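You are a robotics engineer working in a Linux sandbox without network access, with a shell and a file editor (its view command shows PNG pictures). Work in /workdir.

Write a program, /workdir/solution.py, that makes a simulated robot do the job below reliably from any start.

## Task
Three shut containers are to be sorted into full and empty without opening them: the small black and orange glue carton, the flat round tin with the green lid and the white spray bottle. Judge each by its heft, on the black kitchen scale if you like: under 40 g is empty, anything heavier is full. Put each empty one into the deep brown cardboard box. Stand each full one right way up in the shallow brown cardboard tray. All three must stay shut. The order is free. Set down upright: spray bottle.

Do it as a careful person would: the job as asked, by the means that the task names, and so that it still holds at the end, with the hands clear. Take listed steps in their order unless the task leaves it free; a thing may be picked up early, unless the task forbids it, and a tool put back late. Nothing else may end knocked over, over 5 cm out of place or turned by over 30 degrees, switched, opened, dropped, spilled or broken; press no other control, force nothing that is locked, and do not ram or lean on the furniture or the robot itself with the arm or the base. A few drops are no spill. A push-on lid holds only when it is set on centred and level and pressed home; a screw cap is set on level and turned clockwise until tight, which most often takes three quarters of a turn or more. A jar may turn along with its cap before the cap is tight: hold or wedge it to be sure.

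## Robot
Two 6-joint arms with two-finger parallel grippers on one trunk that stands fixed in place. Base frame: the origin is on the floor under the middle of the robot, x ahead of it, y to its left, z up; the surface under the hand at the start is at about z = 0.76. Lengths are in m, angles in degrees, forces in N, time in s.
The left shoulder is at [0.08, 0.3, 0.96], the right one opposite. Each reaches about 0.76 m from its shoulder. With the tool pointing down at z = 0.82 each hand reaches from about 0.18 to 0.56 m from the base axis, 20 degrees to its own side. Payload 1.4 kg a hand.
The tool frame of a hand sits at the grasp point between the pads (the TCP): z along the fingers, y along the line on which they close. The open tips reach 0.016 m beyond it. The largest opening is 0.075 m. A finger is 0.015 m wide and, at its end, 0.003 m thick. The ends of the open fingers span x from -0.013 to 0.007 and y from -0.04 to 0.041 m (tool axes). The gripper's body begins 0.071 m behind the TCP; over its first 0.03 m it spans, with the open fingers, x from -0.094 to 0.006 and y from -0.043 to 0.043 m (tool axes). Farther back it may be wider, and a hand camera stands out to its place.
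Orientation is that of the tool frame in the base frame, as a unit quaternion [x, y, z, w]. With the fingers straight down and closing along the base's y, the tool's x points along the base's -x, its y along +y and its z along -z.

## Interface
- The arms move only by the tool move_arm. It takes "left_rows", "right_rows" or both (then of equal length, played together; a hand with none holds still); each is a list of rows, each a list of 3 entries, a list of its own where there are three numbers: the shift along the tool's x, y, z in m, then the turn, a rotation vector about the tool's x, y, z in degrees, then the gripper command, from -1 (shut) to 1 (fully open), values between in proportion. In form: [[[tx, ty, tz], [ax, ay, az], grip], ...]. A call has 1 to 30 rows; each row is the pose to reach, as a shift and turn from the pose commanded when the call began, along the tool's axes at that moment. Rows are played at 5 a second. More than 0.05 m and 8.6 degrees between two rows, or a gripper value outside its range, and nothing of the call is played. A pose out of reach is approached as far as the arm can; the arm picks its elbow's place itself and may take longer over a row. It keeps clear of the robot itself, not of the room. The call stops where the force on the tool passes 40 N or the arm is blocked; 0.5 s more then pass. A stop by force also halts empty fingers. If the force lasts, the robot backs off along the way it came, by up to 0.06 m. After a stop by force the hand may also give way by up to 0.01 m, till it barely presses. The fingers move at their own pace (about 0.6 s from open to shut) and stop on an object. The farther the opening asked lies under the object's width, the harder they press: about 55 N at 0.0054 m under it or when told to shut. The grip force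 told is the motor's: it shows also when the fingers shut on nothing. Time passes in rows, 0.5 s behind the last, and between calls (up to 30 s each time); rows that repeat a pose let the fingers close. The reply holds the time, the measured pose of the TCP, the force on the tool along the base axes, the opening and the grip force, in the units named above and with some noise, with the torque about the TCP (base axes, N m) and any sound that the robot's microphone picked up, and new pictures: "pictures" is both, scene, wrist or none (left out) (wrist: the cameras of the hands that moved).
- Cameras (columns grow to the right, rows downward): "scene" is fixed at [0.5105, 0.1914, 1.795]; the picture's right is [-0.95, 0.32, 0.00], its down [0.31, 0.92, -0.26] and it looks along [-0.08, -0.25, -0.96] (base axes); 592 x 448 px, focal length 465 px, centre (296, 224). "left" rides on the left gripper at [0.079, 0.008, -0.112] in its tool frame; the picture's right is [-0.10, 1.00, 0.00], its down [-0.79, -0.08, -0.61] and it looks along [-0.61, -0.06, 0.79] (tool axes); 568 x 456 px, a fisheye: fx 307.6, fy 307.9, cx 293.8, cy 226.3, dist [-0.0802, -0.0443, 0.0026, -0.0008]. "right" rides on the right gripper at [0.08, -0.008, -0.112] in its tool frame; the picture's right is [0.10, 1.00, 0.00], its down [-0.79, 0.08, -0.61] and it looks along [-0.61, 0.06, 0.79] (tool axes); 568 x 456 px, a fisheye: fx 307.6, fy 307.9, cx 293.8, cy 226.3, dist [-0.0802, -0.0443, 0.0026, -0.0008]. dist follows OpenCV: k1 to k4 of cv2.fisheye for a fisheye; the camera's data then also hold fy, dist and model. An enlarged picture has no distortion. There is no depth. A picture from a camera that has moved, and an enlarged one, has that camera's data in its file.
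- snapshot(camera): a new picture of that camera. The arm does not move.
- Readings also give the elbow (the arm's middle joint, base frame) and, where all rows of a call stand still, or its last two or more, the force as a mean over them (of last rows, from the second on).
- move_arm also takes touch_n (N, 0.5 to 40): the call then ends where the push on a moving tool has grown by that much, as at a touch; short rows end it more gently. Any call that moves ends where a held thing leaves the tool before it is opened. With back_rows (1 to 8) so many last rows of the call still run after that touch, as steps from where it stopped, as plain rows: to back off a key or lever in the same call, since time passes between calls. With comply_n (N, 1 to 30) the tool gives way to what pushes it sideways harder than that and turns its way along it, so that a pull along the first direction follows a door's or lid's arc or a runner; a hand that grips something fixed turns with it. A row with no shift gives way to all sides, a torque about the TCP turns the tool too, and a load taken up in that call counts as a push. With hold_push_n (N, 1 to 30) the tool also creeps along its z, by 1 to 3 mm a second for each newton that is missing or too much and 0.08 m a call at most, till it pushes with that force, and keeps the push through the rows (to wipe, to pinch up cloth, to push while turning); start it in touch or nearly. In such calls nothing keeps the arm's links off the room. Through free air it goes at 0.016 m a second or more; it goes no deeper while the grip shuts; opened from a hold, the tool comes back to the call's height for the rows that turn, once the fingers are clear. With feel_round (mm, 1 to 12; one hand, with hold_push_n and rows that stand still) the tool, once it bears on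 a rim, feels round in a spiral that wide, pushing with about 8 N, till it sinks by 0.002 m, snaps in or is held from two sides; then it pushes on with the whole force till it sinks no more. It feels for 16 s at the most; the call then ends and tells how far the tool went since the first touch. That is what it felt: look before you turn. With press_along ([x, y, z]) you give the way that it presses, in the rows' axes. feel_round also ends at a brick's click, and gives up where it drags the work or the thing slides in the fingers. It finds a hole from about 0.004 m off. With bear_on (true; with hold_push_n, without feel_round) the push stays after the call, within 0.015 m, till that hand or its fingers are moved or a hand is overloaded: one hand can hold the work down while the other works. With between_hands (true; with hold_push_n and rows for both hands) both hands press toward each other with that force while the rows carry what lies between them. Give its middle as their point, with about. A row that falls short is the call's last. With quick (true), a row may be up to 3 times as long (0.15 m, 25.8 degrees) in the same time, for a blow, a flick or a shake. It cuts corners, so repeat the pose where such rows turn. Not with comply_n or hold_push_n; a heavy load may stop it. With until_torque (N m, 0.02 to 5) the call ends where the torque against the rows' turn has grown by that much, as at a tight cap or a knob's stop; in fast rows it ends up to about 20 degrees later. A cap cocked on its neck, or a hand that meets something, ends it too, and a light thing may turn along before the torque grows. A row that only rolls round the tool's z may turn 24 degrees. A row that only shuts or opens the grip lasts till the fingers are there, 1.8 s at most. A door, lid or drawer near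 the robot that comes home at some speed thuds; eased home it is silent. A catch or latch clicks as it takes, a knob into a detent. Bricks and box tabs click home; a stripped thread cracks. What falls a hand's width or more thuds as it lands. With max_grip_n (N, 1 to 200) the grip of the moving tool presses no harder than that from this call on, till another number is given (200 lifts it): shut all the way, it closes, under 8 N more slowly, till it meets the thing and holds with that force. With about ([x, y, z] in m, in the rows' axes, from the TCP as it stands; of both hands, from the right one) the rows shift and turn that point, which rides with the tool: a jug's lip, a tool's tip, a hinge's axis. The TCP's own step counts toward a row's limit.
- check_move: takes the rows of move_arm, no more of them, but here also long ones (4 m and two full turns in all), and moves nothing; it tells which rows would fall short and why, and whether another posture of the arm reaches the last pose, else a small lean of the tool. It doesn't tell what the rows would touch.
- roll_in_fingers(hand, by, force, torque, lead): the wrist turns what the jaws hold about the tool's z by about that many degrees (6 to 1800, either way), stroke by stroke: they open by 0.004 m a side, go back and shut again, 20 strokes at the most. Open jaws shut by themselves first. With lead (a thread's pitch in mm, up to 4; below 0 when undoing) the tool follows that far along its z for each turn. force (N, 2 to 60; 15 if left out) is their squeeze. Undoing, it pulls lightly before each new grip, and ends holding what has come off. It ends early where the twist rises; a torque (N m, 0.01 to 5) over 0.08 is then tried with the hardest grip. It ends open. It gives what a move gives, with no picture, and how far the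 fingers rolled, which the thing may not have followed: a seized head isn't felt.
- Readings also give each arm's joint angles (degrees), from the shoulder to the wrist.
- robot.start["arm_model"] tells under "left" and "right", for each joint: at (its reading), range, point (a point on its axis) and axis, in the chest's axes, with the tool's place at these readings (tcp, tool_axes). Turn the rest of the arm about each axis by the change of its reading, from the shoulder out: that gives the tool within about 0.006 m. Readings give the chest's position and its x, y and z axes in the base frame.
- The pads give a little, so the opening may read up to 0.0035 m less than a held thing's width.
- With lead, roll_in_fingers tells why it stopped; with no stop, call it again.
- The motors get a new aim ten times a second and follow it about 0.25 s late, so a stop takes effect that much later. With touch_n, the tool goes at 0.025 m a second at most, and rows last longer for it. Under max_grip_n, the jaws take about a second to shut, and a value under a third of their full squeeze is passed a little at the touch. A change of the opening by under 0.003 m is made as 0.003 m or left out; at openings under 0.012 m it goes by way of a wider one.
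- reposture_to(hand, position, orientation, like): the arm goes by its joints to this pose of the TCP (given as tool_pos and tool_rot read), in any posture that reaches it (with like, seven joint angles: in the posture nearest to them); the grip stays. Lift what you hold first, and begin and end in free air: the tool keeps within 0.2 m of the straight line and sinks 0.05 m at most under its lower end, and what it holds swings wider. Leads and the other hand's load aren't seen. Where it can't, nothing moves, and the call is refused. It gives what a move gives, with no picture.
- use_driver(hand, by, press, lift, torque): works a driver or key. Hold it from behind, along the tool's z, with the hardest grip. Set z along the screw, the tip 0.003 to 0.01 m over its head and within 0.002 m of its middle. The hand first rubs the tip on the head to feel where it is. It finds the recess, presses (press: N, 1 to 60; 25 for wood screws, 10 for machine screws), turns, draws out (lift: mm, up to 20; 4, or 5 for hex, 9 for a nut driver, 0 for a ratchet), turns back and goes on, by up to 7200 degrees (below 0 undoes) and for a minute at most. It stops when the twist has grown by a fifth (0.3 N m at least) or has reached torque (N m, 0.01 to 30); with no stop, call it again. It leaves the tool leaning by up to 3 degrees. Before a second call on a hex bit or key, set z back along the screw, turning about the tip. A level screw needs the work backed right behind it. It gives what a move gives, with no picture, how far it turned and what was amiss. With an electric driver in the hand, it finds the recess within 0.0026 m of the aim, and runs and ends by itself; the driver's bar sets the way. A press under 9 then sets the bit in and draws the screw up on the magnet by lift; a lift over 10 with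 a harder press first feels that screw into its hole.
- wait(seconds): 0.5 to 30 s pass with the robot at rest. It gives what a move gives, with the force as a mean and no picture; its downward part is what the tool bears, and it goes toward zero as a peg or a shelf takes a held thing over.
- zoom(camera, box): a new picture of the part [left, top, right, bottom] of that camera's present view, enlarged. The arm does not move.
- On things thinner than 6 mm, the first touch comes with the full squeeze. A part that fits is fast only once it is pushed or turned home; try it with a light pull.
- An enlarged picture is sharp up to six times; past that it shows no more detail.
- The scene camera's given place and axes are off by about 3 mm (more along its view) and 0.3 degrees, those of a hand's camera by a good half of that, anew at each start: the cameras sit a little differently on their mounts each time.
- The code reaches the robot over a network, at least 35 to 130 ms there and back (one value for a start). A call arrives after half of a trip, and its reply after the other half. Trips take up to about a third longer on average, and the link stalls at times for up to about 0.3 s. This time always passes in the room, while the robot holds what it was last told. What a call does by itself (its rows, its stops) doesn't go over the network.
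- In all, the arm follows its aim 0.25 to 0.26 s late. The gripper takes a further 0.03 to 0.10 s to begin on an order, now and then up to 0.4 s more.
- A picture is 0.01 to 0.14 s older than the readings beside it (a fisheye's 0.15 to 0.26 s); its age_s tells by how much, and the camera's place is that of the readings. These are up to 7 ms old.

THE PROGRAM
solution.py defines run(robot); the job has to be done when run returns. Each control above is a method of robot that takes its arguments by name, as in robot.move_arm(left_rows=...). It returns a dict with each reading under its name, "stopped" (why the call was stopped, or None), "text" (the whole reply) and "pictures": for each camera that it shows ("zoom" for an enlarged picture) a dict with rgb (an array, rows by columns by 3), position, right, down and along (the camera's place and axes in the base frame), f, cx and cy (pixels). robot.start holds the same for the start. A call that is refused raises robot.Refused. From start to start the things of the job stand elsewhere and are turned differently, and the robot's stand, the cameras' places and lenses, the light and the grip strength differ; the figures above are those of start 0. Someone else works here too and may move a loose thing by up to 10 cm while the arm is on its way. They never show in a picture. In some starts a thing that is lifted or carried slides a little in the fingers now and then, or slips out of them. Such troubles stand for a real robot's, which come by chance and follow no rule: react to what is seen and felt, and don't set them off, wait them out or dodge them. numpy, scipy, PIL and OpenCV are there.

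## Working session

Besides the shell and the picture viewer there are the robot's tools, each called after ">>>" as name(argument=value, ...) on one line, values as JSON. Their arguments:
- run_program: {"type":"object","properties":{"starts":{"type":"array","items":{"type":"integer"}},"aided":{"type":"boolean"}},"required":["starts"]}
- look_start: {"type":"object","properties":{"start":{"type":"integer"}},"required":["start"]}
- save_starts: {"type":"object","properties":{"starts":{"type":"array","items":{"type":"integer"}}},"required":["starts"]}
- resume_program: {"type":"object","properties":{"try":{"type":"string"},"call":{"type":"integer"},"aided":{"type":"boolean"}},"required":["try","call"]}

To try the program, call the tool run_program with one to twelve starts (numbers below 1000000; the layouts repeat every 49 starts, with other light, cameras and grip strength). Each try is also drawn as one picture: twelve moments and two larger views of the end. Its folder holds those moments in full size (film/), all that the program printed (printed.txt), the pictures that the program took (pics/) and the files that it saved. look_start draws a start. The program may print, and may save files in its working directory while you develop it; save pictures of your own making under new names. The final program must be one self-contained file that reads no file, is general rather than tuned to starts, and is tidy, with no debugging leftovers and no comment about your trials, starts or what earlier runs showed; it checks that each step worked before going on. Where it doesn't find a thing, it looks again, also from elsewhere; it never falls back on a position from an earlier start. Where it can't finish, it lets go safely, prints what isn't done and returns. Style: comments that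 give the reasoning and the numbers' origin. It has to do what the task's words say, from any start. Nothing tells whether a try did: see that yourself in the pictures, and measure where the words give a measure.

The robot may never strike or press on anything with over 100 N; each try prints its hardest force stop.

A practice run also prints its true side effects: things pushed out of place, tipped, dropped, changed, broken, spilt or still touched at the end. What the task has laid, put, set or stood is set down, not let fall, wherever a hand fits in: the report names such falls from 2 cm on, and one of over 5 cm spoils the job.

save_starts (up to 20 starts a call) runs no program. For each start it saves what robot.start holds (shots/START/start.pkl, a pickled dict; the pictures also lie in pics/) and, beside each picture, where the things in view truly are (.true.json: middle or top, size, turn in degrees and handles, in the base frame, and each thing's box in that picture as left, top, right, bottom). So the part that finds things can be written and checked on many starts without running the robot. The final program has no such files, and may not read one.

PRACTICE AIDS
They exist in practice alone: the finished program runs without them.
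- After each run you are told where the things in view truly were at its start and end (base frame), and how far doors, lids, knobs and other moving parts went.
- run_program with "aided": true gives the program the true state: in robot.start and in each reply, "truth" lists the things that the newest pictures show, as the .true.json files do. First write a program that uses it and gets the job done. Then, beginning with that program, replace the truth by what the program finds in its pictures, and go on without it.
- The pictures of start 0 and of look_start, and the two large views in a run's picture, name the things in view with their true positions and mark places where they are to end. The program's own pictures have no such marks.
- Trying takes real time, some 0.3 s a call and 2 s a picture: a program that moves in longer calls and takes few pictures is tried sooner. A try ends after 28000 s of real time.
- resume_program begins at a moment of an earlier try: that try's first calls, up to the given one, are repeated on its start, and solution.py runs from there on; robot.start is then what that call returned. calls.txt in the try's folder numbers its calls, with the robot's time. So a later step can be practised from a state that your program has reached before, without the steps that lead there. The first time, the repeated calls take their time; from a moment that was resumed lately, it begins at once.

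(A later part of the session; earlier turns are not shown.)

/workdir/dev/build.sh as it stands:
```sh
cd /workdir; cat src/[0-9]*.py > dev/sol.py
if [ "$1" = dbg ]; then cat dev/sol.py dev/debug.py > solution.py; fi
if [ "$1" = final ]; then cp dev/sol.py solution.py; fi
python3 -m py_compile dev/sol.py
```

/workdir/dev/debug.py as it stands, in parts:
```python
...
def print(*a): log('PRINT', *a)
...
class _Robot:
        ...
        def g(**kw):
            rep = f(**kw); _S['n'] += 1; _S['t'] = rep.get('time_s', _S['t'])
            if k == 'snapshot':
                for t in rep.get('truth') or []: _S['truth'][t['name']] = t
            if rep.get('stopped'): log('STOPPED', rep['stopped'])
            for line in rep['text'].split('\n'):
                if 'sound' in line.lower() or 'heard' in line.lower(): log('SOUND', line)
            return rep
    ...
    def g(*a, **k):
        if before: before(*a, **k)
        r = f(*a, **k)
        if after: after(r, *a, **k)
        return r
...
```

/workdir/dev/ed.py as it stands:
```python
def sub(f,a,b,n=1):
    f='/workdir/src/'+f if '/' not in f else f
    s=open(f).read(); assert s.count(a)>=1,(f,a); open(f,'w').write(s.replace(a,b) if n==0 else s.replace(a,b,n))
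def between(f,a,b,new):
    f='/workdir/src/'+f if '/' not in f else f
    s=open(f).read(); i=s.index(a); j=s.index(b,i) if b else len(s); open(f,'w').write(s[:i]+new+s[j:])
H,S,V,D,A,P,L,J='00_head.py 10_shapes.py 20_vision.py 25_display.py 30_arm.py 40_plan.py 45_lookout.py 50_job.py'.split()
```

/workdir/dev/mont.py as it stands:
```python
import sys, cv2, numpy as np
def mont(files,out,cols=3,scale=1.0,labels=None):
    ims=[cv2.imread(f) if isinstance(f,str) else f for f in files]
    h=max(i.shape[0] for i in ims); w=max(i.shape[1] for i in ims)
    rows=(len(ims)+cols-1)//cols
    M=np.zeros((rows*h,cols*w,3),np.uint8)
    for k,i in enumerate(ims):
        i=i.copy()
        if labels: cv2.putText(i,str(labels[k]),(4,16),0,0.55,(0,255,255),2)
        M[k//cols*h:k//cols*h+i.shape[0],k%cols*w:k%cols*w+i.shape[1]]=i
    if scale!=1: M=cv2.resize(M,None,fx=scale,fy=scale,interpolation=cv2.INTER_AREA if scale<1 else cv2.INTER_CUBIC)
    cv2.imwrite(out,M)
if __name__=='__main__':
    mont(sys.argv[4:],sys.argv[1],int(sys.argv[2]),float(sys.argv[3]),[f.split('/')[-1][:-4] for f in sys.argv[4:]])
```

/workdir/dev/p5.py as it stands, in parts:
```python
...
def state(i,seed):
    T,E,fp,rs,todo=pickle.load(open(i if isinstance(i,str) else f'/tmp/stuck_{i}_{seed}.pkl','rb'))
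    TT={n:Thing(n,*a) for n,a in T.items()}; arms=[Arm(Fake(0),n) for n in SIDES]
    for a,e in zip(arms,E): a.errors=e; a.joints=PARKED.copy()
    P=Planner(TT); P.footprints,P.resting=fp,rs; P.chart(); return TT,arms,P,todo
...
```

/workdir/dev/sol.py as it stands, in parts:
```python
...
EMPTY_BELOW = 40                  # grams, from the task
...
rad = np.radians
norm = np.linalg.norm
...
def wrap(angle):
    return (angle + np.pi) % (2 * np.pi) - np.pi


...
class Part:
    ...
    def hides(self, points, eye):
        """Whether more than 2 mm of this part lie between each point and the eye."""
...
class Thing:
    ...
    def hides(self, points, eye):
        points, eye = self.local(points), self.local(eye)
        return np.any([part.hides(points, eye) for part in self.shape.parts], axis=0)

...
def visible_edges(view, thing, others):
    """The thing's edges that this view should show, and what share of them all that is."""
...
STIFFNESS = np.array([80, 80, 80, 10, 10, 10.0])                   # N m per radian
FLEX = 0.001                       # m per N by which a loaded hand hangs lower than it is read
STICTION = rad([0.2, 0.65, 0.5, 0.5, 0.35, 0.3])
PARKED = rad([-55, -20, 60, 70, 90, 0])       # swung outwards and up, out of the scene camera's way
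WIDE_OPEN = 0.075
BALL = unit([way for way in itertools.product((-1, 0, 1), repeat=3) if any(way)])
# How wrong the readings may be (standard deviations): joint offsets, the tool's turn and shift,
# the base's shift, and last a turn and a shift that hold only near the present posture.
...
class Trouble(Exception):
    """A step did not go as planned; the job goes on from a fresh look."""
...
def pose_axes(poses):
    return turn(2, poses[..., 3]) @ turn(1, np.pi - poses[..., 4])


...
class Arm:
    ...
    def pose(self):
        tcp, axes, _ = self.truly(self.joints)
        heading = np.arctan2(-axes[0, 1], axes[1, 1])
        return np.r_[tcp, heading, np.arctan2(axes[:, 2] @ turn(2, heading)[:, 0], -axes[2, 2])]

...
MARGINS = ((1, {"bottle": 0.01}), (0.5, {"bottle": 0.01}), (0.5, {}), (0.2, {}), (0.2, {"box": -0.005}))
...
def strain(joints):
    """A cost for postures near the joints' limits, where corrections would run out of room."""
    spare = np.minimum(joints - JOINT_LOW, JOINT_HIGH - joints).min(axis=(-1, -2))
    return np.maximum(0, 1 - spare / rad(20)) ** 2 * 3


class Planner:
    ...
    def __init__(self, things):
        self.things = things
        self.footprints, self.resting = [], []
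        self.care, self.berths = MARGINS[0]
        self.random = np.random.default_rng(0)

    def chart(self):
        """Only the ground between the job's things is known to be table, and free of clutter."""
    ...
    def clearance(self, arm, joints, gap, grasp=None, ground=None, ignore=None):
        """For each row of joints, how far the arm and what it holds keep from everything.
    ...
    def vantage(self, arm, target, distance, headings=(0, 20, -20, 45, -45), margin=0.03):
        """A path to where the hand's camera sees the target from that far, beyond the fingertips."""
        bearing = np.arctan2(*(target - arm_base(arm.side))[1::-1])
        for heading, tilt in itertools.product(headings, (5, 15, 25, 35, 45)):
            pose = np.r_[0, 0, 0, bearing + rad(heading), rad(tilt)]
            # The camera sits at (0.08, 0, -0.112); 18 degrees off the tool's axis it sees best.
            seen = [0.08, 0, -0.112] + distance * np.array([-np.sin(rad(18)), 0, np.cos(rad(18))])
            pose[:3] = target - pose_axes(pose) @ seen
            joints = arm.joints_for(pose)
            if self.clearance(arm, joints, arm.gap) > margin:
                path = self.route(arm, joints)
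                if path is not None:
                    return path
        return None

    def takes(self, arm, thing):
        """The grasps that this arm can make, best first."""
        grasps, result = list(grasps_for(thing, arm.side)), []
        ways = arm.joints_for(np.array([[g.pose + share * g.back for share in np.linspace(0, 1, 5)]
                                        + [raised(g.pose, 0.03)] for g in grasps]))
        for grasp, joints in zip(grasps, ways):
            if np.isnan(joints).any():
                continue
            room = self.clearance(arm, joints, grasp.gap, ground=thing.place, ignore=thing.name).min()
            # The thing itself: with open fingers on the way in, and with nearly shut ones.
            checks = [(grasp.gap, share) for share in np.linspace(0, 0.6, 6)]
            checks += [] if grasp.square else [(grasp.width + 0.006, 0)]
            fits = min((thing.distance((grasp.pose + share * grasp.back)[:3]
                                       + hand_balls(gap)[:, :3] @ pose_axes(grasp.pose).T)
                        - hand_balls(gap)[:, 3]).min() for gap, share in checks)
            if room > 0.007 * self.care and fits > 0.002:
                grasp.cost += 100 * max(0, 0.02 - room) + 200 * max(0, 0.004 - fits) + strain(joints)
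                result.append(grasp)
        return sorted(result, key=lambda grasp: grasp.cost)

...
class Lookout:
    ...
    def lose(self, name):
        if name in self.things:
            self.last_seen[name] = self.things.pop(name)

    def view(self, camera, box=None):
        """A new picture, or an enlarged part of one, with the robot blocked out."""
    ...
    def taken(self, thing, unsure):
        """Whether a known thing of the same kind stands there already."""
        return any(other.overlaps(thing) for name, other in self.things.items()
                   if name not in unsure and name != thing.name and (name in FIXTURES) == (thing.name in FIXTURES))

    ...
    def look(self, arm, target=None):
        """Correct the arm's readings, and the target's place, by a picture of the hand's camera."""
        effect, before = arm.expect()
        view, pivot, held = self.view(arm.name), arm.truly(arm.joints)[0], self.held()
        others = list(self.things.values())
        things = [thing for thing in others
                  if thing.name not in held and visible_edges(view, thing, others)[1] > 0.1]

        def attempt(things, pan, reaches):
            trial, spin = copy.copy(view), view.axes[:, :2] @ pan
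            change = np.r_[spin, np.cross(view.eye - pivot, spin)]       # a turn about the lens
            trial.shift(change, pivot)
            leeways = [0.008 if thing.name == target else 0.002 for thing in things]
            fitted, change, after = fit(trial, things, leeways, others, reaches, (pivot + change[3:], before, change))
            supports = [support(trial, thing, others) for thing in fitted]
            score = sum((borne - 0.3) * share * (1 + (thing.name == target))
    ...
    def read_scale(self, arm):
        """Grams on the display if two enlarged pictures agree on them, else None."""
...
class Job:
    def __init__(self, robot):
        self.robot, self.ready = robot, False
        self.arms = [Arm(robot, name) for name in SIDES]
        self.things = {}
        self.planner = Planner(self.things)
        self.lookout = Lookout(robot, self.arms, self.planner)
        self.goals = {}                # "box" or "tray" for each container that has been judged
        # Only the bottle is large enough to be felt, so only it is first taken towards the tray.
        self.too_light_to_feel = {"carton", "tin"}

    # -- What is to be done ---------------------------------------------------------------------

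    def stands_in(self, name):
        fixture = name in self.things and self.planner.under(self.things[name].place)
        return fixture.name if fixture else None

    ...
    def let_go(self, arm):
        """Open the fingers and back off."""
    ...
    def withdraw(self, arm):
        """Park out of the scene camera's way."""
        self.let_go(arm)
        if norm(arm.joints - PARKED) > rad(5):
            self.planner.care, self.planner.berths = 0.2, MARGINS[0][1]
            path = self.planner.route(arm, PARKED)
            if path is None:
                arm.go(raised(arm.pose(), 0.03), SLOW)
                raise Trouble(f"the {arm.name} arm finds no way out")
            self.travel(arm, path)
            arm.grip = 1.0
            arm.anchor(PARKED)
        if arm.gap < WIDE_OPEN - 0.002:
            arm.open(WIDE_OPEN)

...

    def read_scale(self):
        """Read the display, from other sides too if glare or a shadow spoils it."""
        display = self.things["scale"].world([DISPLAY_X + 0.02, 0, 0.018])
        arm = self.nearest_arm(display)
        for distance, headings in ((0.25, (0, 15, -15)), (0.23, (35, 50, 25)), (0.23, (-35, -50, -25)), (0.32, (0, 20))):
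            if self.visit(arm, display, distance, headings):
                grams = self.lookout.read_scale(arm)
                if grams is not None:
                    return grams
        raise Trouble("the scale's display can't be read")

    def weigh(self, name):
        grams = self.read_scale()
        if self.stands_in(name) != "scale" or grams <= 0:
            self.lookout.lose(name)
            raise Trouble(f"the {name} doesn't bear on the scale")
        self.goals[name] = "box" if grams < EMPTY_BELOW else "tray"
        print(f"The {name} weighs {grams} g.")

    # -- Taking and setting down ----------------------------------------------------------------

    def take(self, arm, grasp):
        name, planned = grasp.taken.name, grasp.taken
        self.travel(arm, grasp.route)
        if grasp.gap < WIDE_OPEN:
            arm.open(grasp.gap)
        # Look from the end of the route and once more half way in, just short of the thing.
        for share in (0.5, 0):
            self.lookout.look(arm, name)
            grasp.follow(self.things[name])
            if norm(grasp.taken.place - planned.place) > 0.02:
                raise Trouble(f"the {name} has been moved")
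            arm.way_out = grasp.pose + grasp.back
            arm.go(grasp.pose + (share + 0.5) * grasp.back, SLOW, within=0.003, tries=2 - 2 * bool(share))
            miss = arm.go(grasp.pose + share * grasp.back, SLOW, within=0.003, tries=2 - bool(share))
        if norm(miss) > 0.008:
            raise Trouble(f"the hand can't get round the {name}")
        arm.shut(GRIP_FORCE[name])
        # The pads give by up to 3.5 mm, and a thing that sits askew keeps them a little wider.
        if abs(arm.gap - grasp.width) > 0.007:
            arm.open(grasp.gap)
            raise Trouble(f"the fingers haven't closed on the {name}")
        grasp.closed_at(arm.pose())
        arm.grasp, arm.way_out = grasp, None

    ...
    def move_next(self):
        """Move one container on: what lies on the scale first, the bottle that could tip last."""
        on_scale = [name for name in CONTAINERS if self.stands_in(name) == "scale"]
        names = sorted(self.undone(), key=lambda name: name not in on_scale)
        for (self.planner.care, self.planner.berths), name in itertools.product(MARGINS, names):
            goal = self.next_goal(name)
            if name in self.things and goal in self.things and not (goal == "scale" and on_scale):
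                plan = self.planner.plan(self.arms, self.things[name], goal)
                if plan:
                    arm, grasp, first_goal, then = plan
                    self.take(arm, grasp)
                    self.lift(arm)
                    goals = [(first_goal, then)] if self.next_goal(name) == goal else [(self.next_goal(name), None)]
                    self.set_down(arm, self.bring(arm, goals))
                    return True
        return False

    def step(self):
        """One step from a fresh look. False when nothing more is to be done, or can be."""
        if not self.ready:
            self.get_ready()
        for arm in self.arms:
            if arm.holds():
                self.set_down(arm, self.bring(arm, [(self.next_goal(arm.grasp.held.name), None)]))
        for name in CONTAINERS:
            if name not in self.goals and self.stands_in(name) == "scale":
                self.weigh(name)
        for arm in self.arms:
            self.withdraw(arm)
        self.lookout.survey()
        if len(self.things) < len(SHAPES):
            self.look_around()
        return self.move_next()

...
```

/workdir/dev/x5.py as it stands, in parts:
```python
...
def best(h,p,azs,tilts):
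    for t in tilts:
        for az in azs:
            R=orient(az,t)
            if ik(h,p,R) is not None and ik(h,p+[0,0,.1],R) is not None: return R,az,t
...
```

```bash
cd /workdir; ls runs/028_start{0,25,29,9}/*fail* | tr '\n' ' '; python3 dev/mont.py dev/m.png 2 0.9 runs/028_start0/o184_failright.jpg runs/028_start25/o072_failright.jpg runs/028_start29/o040_failright.jpg runs/028_start9/o038_failright.jpg; grep -v creep runs/028_start26/log.txt | awk -F'[][ ]+' '$2>=138 && $2<=160' | cut -c1-220
```

```text
runs/028_start0/o172_failright.jpg runs/028_start0/o184_failright.jpg runs/028_start0/o196_failright.jpg runs/028_start0/o208_failright.jpg runs/028_start0/o220_failright.jpg runs/028_start0/o232_failright.jpg runs/028_start0/o244_failright.jpg runs/028_start0/o256_failright.jpg runs/028_start0/o268_failright.jpg runs/028_start0/o280_failright.jpg runs/028_start0/o292_failright.jpg runs/028_start0/o304_failright.jpg runs/028_start0/o316_failright.jpg runs/028_start0/o328_failright.jpg runs/028_start0/o340_failright.jpg runs/028_start0/o352_failright.jpg runs/028_start0/o364_failright.jpg runs/028_start0/o376_failright.jpg runs/028_start0/o388_failright.jpg runs/028_start0/o400_failright.jpg runs/028_start0/o412_failright.jpg runs/028_start0/o424_failright.jpg runs/028_start0/o436_failright.jpg runs/028_start0/o448_failright.jpg runs/028_start0/o461_failright.jpg runs/028_start0/o473_failright.jpg runs/028_start0/o486_failright.jpg runs/028_start25/o072_failright.jpg runs/028_start29/o040_failright.jpg runs/028_start9/o038_failright.jpg [139 247.8 c 37]    sightings scene scale [(1.79, [534.0, -522.0])]
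[139 247.8 c 37] survey box:0.81/1.00 tray:0.82/1.00 scale:0.78/0.97 bottle:0.97/1.00 carton:0.73/0.81 tin:1.00/1.00
[139 247.8 c 37]       scale[ 533.8 -521.6  760. ]@0 err[ 3.8 -1.6  0. ]@0
[139 247.8 c 37]       tin[ 533.1 -526.4  778. ]@-45 err[ 2.1 -4.4  0. ]@-0
[139 247.8 c 38] TAKE right tin [ 527.2 -523.6  798.5  -25.6   25. ] gap 0.075 cost 0.4 care 1 bottle skew 20
[141 255.2 c 38] look right tin dpose [ 0.8 -2.  -0.9 -0.1  0.3] dthing [1.3 2.1] box:0.93/0.26 scale:0.99/0.69 tin:1.00/1.00 tin[ 534.4 -524.3  778. ]@-45 err[ 3.4 -2.3  0. ]@-0
[142 257.2 c 38]    go right [ 528.6 -521.5  858.5  -25.6   25. ] miss [-0.1 -0.2 -0.1  0.1  0. ] load 0.0 heft -0.1 gap 75.0
[143 259.4 c 38]    go right [ 528.6 -521.5  828.5  -25.6   25. ] miss [-1.4 -0.5  0.4  0.1  0.2] load 0.0 heft -0.4 gap 75.0
[144 259.4 c 38] look right tin dpose [ 0.8  0.1 -0.2  0.1 -0.1] dthing [-0.3 -0. ] box:0.98/0.23 scale:1.00/0.70 tin:1.00/1.00 tin[ 534.1 -524.3  778. ]@-45 err[ 3.1 -2.3  0. ]@-0
[145 261.4 c 38]    go right [ 528.2 -521.5  828.5  -25.6   25. ] miss [-1.8  0.7 -0.5 -0.2 -0.3] load 0.0 heft 0.4 gap 75.0
[146 263.6 c 38]    go right [ 528.2 -521.5  798.5  -25.6   25. ] miss [ 0.1 -0.4  1.4 -0.  -0.2] load 0.0 heft 0.5 gap 75.0
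[147 265.7 c 38]    shut gap 65.8 [ 527.6 -521.3  797.2  -25.6   24.9]
[148 267.8 c 38]    go right [ 527.6 -521.3  809.2  -25.6   24.9] miss [-3.2  1.2 -5.9  0.  -1.3] load 0.0 heft 1.5 gap 65.8
[148 267.8 c 39] DELIVER table [513.2 -32.5 779.2  20.   24.9] height 112 care 1 bottle
[149 270.6 c 39] STOPPED stopped in row 5 (right hand): the held thing left the tool; the commanded pose is now the measured one
[150 271.4 c 39] PRINT Trying again: the right arm was stopped in row 5 (right hand): the held thing left the tool; the commanded pose is now the measured one.
[152 275.9 c 39]    go right [ 523.7 -519.4  936.2  -25.5   23.2] miss [-1.   1.1  0.6  0.1 -0.1] load 0.0 heft 0.1 gap 74.9
[155 280.9 c 39] survey box:0.81/1.00 tray:0.81/1.00 scale:0.78/0.97 bottle:0.97/1.00 carton:0.73/0.81 tin:0.94/1.00
[155 280.9 c 39]       tin[ 534.1 -524.3  778. ]@-45 err[ 3.1 -2.3  0. ]@-0
[155 280.9 c 39] TAKE right tin [ 528.2 -521.5  798.5  -25.3   25. ] gap 0.075 cost 0.4 care 1 bottle skew 20
[157 286.5 c 40] look right tin dpose [-0.2 -0.2  0.1 -0.   0. ] dthing [-3.3  2.9] box:0.99/0.28 scale:1.00/0.69 tin:1.00/1.00 tin[ 530.8 -521.4  778. ]@-45 err[ 4.8 -2.4  0. ]@-0
[158 288.6 c 40]    go right [ 524.9 -518.6  858.5  -25.3   25. ] miss [ 0.4 -1.3 -2.7  0.  -0.3] load 0.0 heft 0.2 gap 74.9
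[159 291.0 c 40]    go right [ 524.9 -518.6  828.5  -25.3   25. ] miss [ 0.1 -0.3  0.4  0.  -0. ] load 0.0 heft 0.1 gap 74.9
[160 291.0 c 40] look right tin dpose [ 0.3 -0.1 -0.  -0.  -0. ] dthing [-0.6  0.3] box:0.99/0.27 scale:1.00/0.71 tin:1.00/1.00 tin[ 530.2 -521.   778. ]@-45 err[ 4.2 -2.   0. ]@-0
```

View /workdir/dev/m.png

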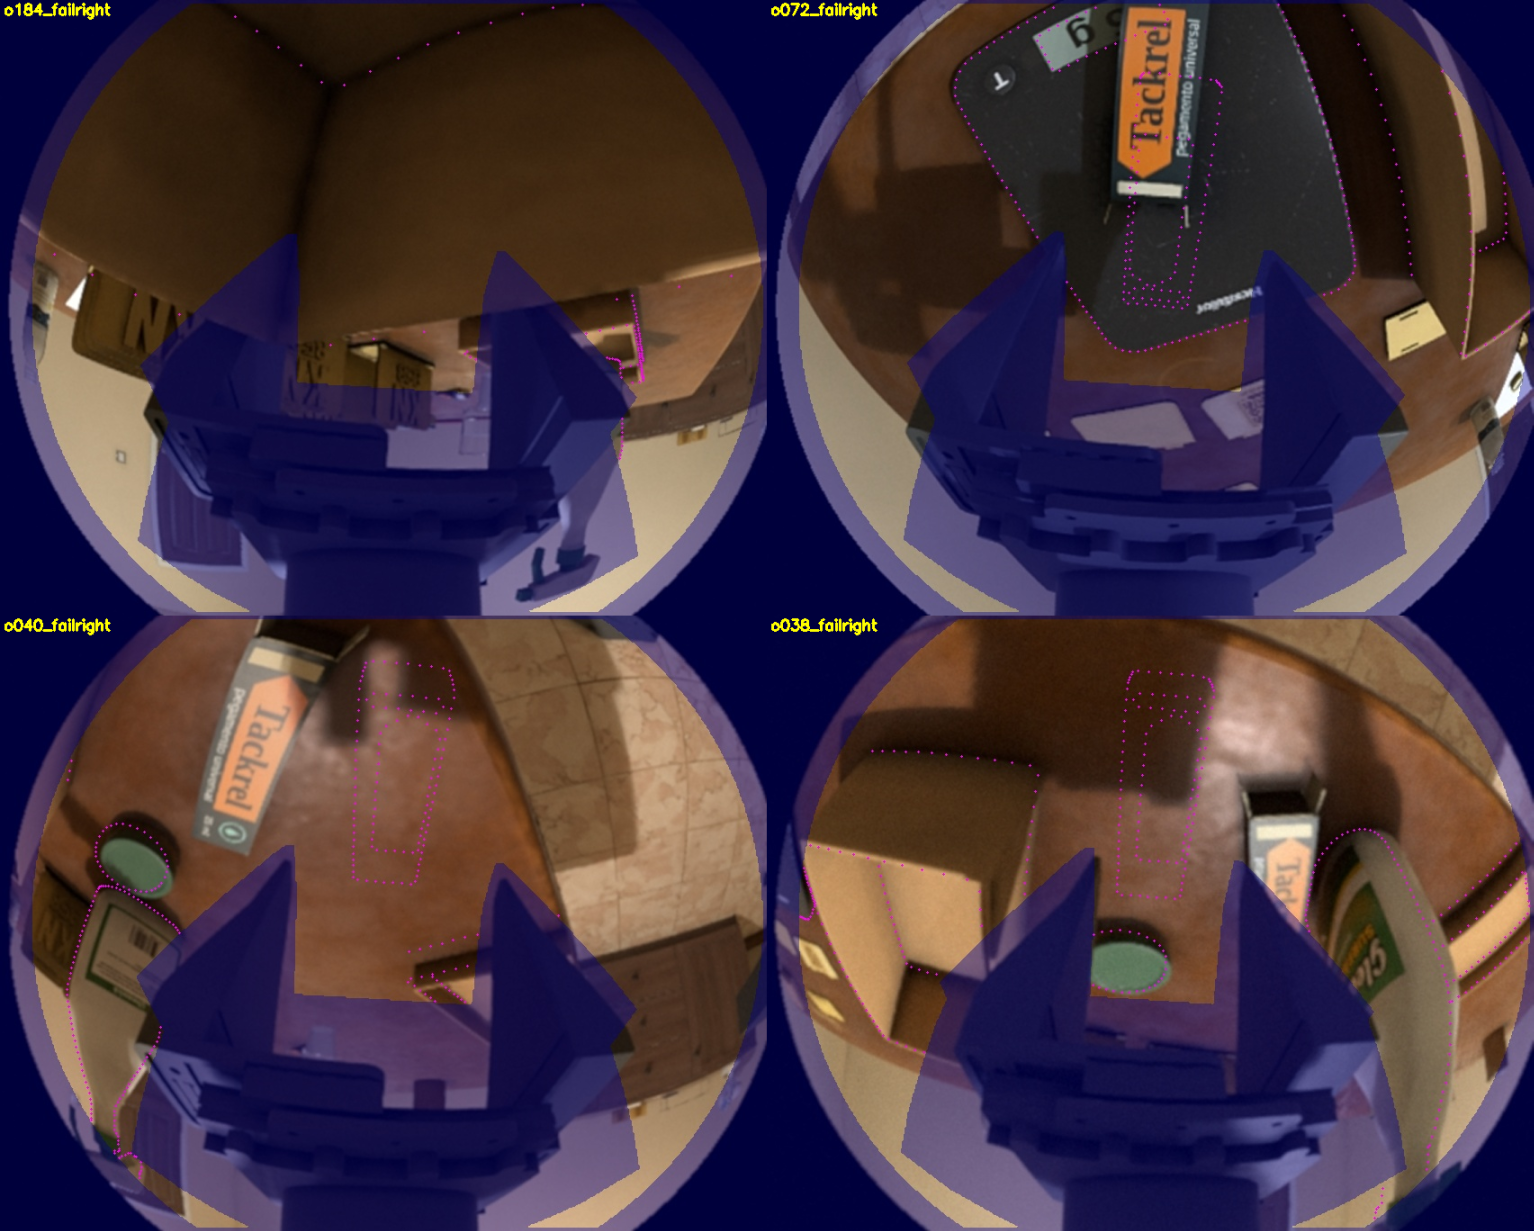

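```bash
cd /workdir; for r in 9 26; do grep -v -E "creep|   go " runs/028_start$r/log.txt | grep -B1 -A9 -m1 "DELIVER scale" | cut -c1-200; echo; done; grep -B14 -A8 "slipped" runs/028_start47/log.txt | cut -c1-180;  grep -h "look .* bottle " runs/028*/log.txt | sed 's/dpose.*dthing//; s/[a-z]*:0\.[0-9]*\/[01]\.[0-9]* //g' | cut -c17-120 | head -40
```

```text
[ 56 111.3 c 24]    shut gap 65.4 [592.    3.7 779.7  -0.6  37.3]
[ 58 113.8 c 24] DELIVER scale [ 520.5 -405.7  797.7  -45.5   37.3] height 94 care 1 bottle
[ 61 120.5 c 25]    sightings scene scale [(1.35, [527.0, -414.0])]
[ 61 120.5 c 25] survey tray:0.89/1.00 box:0.85/1.00 scale:0.56/0.58 bottle:0.81/1.00 tin:0.00/0.00 carton:0.95/1.00
[ 61 120.5 c 25]       scale[ 527.5 -414.   760. ]@0 err[-2.5  6.   0. ]@0
[ 61 120.5 c 25]       tin[ 524.1 -413.1  869. ]@-45 err[ 2.1 -9.1 -1. ]@-0
[ 62 120.5 c 26] look right scale dpose [-0.2  3.1  1.  -0.2 -0.2] dthing [-1.1 -6.9] scale:0.86/0.71 tin:0.39/0.70 scale[ 526.4 -420.9  760. ]@-0 err[-3.6 -0.9  0. ]@-0
[ 62 120.5 c 26] DELIVER scale [ 519.4 -413.8  797.7  -45.6   37.3] height 38 care 1 bottle
[ 64 124.7 c 26] survey tray:0.89/1.00 box:0.85/1.00 scale:0.91/0.40 bottle:0.82/1.00 tin:0.00/0.00 carton:0.95/1.00
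[ 64 124.7 c 26]       scale[ 526.4 -420.9  760. ]@-0 err[-3.6 -0.9  0. ]@-0
[ 64 124.7 c 26]       tin[ 526.  -419.4  814.4]@-45 err[ 1.  -6.4 -0.6]@-0

[ 49  93.6 c 18]    shut gap 32.3 [488.2  62.5 784.2  -7.4  40. ]
[ 50  95.6 c 18] DELIVER scale [ 539.4 -516.2  802.2  -29.9   40. ] height 94 care 1 bottle
[ 54 104.7 c 20]    sightings scene scale [(1.48, [534.0, -522.0])]
[ 54 104.7 c 20] survey box:0.81/1.00 tray:0.82/1.00 scale:0.66/0.68 bottle:0.97/1.00 carton:0.31/0.40 tin:1.00/0.82
[ 54 104.7 c 20]       scale[ 533.8 -521.8  760. ]@0 err[ 3.8 -1.8  0. ]@0
[ 54 104.7 c 20]       carton[ 548.7 -519.7  870.7]@-30 err[ -6.4 -11.3   3.7]@-1
[ 55 104.7 c 20] look right scale dpose [ 2.5  5.6  1.3 -0.2 -0.1] dthing [-11.9  -5.6] box:0.60/0.14 scale:0.87/0.41 carton:0.41/0.70 scale[ 522.  -527.4  760. ]@0 err[-8.  -7.4  0. ]@0
[ 55 104.7 c 20] DELIVER scale [ 527.5 -521.9  802.2  -29.6   40. ] height 38 care 1 bottle
[ 58 109.3 c 22]    sightings scene scale [(1.39, [534.0, -522.0])]
[ 58 109.3 c 22] survey box:0.78/1.00 tray:0.82/1.00 scale:0.65/0.63 bottle:0.97/1.00 carton:0.28/0.38 tin:1.00/0.82
[ 58 109.3 c 22]       scale[ 533.9 -521.8  760. ]@0 err[ 3.9 -1.8  0. ]@0

[176 334.8 c 30]    go right [ 600.    42.  1014.6   72.8   75. ] miss [-0.4 -0.4 -2.  -0.  -0.2] load 0.0 heft 0.1 gap 75.1
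[177 337.4 c 30]    go right [ 610.7   76.6 1004.9   72.8   75. ] miss [ 0.3  0.2  1.2  0.1 -0.1] load 0.0 heft 0.3 gap 75.1
[178 339.2 c 30]    shut gap 23.9 [ 611.4   77.3 1006.4   72.7   75. ]
[179 341.0 c 30]    go right [ 611.4   77.3 1018.4   72.7   75. ] miss [ -0.2  -1.5 -11.   -0.1  -0.7] load 0.0 heft -0.2 gap 23.9
[180 341.8 c 30]       creep [611.5  76.5   1.3] miss [ 0.1 -1.3 -6.7] [0.3 0.2 0.6] load 1.0 heft 1.7 gap 23.9
[181 342.6 c 30]       creep [611.9  76.2   0.9] miss [ 0.5 -1.6 -7.1] [0.2 0.4 0.5] load 2.0 heft 2.7 gap 23.9
[182 343.4 c 30]       creep [611.4  76.9   0.9] miss [-0.  -0.9 -7.1] [0.1 0.6 0.3] load 3.0 heft 3.6 gap 23.9
[183 344.2 c 30]       creep [610.9  75.6   0.7] miss [-0.4 -2.1 -7.3] [ 0.4 -0.4  1.9] load 4.0 heft 5.7 gap 23.9
[184 345.0 c 30]       creep [612.8  75.1  -0.2] miss [ 1.4 -2.7 -8.2] [0.2 0.8 0. ] load 5.0 heft 5.4 gap 23.9
[185 345.8 c 30]       creep [610.2  76.7  -0.6] miss [-1.1 -1.  -8.6] [0.1 0.7 0.6] load 6.0 heft 6.8 gap 23.9
[186 346.6 c 30]       creep [616.5  80.3  24.4] miss [ 4.3  2.2 16.4] [-0.2 -0.7 -2.9] load 7.0 heft 4.3 gap 24.8
[186 346.6 c 30] PRINT The bottle weighs about 435 g.
[186 346.6 c 30] DELIVER table [ 429.7   -0.5 1006.4   60.    75. ] height 56 care 1 bottle
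[187 347.5 c 30] STOPPED stopped (right hand): the held thing left the tool; the commanded pose is now the measured one
[188 348.3 c 30] PRINT Trying again: the bottle has slipped out.
[190 353.9 c 30]    go right [ 597.8   12.6 1092.7   73.6   81.5] miss [ 0.7  0.6 -4.9  0.2 -0.1] load 0.0 heft -0.1 gap 58.9
[194 362.0 c 30] survey box:0.95/1.00 tray:0.88/1.00 scale:0.41/1.00 bottle:0.32/1.00 carton:0.44/1.00 tin:0.59/1.00
[194 362.0 c 30]       bottle[611.1  78.  760. ]@-107 err[-3.   1.9  0. ]@-0
[194 362.0 c 31] TAKE right bottle [ 610.7   76.6 1004.9   72.8   75. ] gap 0.075 cost 0.3 care 1 bottle skew -180
[197 370.2 c 31] look right bottle dpose [-0.   0.1  1.3 -0.1  0.2] dthing [2.2 2.8] tray:0.89/0.64 bottle:0.84/0.56 tin:0.97/0.62 bottle[613.3  80.9 760. ]@-108 err[-0.9  4.7  0. 
[198 372.1 c 31]    go right [ 590.2   10.7 1024.3   71.8   75. ] miss [ 1.   0.4  0.9 -0.1  0.3] load 0.0 heft -0.6 gap 74.9
[199 374.3 c 31]    go right [ 601.5   45.1 1014.6   71.8   75. ] miss [ 0.4 -0.8  1.3  0.   0.1] load 0.0 heft -0.1 gap 74.9
[200 374.3 c 31] look right bottle dpose [ 0.1  0.1 -0.9  0.  -0.1] dthing [ 0.1 -1.2] tray:0.92/0.57 bottle:0.87/0.55 tin:0.88/0.56 bottle[613.4  79.7 760. ]@-108 err[-0.8  3.6  0
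 look left bottle  [9.7 0.4] bottle[625.9   4.5 760. ]@180 err[5.9 4.5 0. ]@-0
 look left bottle  [0.8 2.3] bottle[626.7   6.8 760. ]@-179 err[6.7 6.8 0. ]@1
 look left bottle  [3.  0.1] bottle[582.9 230.5 764. ]@136 err[-5.   5.4  0. ]@0
 look right bottle  [ 4.5 -0. ] bottle[ 693.2 -118.7  760. ]@79 err[ 5.7 -0.7  0. ]@-3
 look right bottle  [ 0.9 -2.7] bottle[ 694.  -121.4  760. ]@79 err[ 6.6 -3.4  0. ]@-3
 look right bottle  [ 0.2 -1.5] bottle[475.8 350.5 764. ]@157 err[6.6 0.4 0. ]@-2
 look right bottle  [4.1 7.3] bottle[600.1 117.4 760. ]@-126 err[ 4.9 10.8  0. ]@1
 look right bottle  [-1.6 -0.7] bottle[598.4 116.7 760. ]@-127 err[ 3.2 10.1  0. ]@0
 look right bottle  [9.5 3. ] bottle[458.9 277.5 764. ]@-123 err[3.5 6.  0. ]@0
 look left bottle  [0.6 0.7] bottle[682.1  88.2 760. ]@-148 err[ 5.6 -1.3  0. ]@1
 look left bottle  [-0.1  3. ] bottle[681.9  91.1 760. ]@-148 err[5.5 1.7 0. ]@1
 look left bottle  [ 2.2 -0.6] bottle[604.4 294.  764. ]@-167 err[ 1.4 -1.4  0. ]@2
 look left bottle  [ 3.  -1.9] bottle[449.  127.6 760. ]@44 err[ 1.9 -1.5  0. ]@-1
 look left bottle  [0.3 0.4] bottle[449.3 128.  760. ]@44 err[ 2.2 -1.2  0. ]@-1
 look left bottle  [ 7.2 -8.5] bottle[454.1 375.9 764. ]@-18 err[12.2  4.8  0. ]@0
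 look right bottle  [1.5 4. ] bottle[391.7  24.  760. ]@-104 err[4.5 4.9 0. ]@0
 look right bottle  [-2.4 -2.4] bottle[389.3  21.6 760. ]@-103 err[2.  2.5 0. ]@1
 look right bottle  [4.4 9.7] bottle[453.1 318.9 764. ]@-143 err[4.5 4.7 0. ]@0
 look left bottle  [-3.3  2.7] bottle[649.9  -1.6 760. ]@2 err[-1.1  1.3  0. ]@0
 look left bottle  [0.7 1.5] bottle[650.5  -0.1 760. ]@2 err[-0.5  2.8  0. ]@0
 look left bottle  [  3.1 -11.8] bottle[553.2 274.6 764. ]@-38 err[-3.3  1.3  0. ]@-4
 look right bottle  [7.2 1.7] bottle[747.    8.7 760. ]@88 err[6.  5.7 0. ]@-2
 look right bottle  [ 1.1 -3.4] bottle[748.1   5.2 760. ]@88 err[7.1 2.2 0. ]@-2
 look right bottle  [-2.3  1.7] bottle[474.4 342.7 764. ]@138 err[4.7 3.8 0. ]@-3
 look right bottle  [-1.2 -4.5] bottle[617.   21.9 760. ]@52 err[ 1.  -4.3  0. ]@4
 look right bottle  [-1.5  2.7] bottle[615.5  24.6 760. ]@54 err[-0.5 -1.6  0. ]@6
 look right bottle  [9.1 1.8] bottle[508.1 182.7 764. ]@45 err[ 8.  -1.4  0. ]@-1
 look right bottle  [1.1 5.4] bottle[683.4 102.8 760. ]@78 err[0.8 9.9 0. ]@-0
 look right bottle  [-0.8 -1.3] bottle[682.6 101.5 760. ]@78 err[-0.   8.6  0. ]@-0
 look right bottle  [13.4  7.8] bottle[501.6 297.3 764. ]@75 err[-2.1 -2.6  0. ]@-0
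 look right bottle  [-0.5  4.7] bottle[611.5  78.3 760. ]@-107 err[-0.7  5.2  0. ]@-1
 look right bottle  [-0.4 -0.3] bottle[611.1  78.  760. ]@-107 err[-1.1  4.9  0. ]@-1
 look right bottle  [2.2 2.8] bottle[613.3  80.9 760. ]@-108 err[-0.9  4.7  0. ]@-1
 look right bottle  [ 0.1 -1.2] bottle[613.4  79.7 760. ]@-108 err[-0.8  3.6  0. ]@-1
 look right bottle  [8.4 5. ] tin:1.00/0.19 bottle[440.3   8.7 760. ]@-120 err[0.8 3.3 0. ]@-1
 look left bottle  [ 2.5 -1.3] bottle[442.8   7.4 760. ]@-120 err[3.3 2.  0. ]@-1
 look left bottle  [0.1 1.7] bottle[442.9   9.1 760. ]@-119 err[3.3 3.7 0. ]@-0
 look left bottle  [ 2.6 -1.3] tray:1.00/0.13 bottle[490.5 392.5 764. ]@-39 err[0.1 4.4 0. ]@-0
 look left bottle  [3.3 1.7] bottle[499.2 137.  760. ]@23 err[3.4 4.9 0. ]@1
 look left bottle  [-1.4 -1.7] bottle[497.7 135.3 760. ]@22 err[2.  3.2 0. ]@0
```

```bash
cd /workdir/dev; export OMP_NUM_THREADS=1 OPENBLAS_NUM_THREADS=1; python3 - <<'E'
from ed import *
sub(A,"FLEX = 0.001 ","FLEX = 0.0006")
sub(A,"WIDE_OPEN = 0.075\n","WIDE_OPEN = 0.075\nLENS = np.array([0.08, 0, -0.112])            # the hand's camera in the tool frame\n")
sub(P,'''            # The camera sits at (0.08, 0, -0.112); 18 degrees off the tool's axis it sees best.
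            seen = [0.08, 0, -0.112] + distance''','''            # 18 degrees off the tool's axis the camera has the widest free view.
            seen = LENS + distance''')
sub(P,'''        self.random = np.random.default_rng(0)
''','''        self.random = np.random.default_rng(0)
        self.tried = []                # (name, pose) of the grasps begun so far
''')
sub(P,'''            if np.isnan(joints).any():
                continue
            room = self.clearance(arm, joints, grasp.gap''','''            # The thing is still there, so a grasp that was begun at the same pose has failed.
            failures = sum(name == thing.name and norm(pose[:3] - grasp.pose[:3]) < 0.02
                           and norm(wrap(pose[3:] - grasp.pose[3:])) < rad(15) for name, pose in self.tried)
            if np.isnan(joints).any() or failures >= 3:
                continue
            room = self.clearance(arm, joints, grasp.gap''')
sub(P,'''                grasp.cost += 100 * max(0, 0.02 - room) + 200 * max(0, 0.004 - fits) + strain(joints)
''','''                lens = (grasp.pose + grasp.back / 2)[:3] + pose_axes(grasp.pose) @ LENS
                blind = any(other.hides(grasp.pose[None, :3], lens)[0]
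                            for other in self.things.values() if other.name != thing.name)
                grasp.cost += (100 * max(0, 0.02 - room) + 200 * max(0, 0.004 - fits) + strain(joints)
                               + failures + 2 * blind)
''')
sub(J,'''        name, planned = grasp.taken.name, grasp.taken
''','''        name, planned = grasp.taken.name, grasp.taken
        self.planner.tried.append((name, grasp.pose))
''')
sub(L,'''        things = [thing for thing in others
                  if thing.name not in held and visible_edges(view, thing, others)[1] > 0.1]
''','''        in_sight = {thing.name: visible_edges(view, thing, others)[1] for thing in others if thing.name not in held}
        things = [thing for thing in others if in_sight.get(thing.name, 0) > 0.1]
        if in_sight.get(target, 0) < 0.2:       # behind a wall or the fingers it can't be checked
            target = None
''')
sub(J,'''    def read_scale(self):
        """Read the display, from other sides too if glare or a shadow spoils it."""
''','''    def weigh(self, name):
        """Judge what lies on the scale; from other sides too if glare or a shadow spoils the display."""
        self.weighed_as_it_lies.add(name)       # if this fails, it is set down anew before the next try
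''')
between(J,"                if grams is not None:\n","    # -- Taking and setting down",'''                self.lookout.look(arm, name)
                if grams and self.stands_in(name) == "scale":
                    self.goals[name] = "box" if grams < EMPTY_BELOW else "tray"
                    print(f"The {name} weighs {grams} g.")
                    return
        self.lookout.lose(name)
        raise Trouble(f"the scale shows no weight for the {name}")

''')
sub(J,'''        self.too_light_to_feel = {"carton", "tin"}
''','''        self.too_light_to_feel = {"carton", "tin"}
        self.weighed_as_it_lies = set()
''')
sub(J,'''            if name not in self.goals and self.stands_in(name) == "scale":''','''            if self.stands_in(name) == "scale" and name not in {*self.goals, *self.weighed_as_it_lies}:''')
sub(J,'''        self.let_go(arm)
        self.lookout.look(arm, name)
''','''        self.weighed_as_it_lies.discard(name)
        self.let_go(arm)
        self.lookout.look(arm, name)
''')
sub(J,'''            if name in self.things and goal in self.things and not (goal == "scale" and on_scale):''','''            occupied = goal == "scale" and any(other != name for other in on_scale)
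            if name in self.things and goal in self.things and not occupied:''')
E
sh build.sh dbg; python3 - <<'E'
import sys; sys.path.insert(0,'/workdir/dev')
from p5 import *
import glob
f=sorted(glob.glob('/workdir/runs/028_start0/s*.pkl'))[4]
TT,arms,P,todo=state(f,0)
for P.care,P.berths in MARGINS:
    print(P.care,P.berths,[(a.name,np.degrees(wrap(g.pose[3:])).round().tolist(),round(g.cost,1)) for a in arms for g in P.takes(a,TT['tin'])])
E
```

```text
1 {'bottle': 0.01} []
0.5 {'bottle': 0.01} []
0.5 {} []
0.2 {} []
0.2 {'box': -0.005} [('right', [-29.0, 45.0], np.float64(3.0)), ('right', [-39.0, 45.0], np.float64(3.2)), ('right', [51.0, 31.0], np.float64(4.2)), ('right', [61.0, 31.0], np.float64(4.8)), ('right', [41.0, 25.0], np.float64(6.5))]
```

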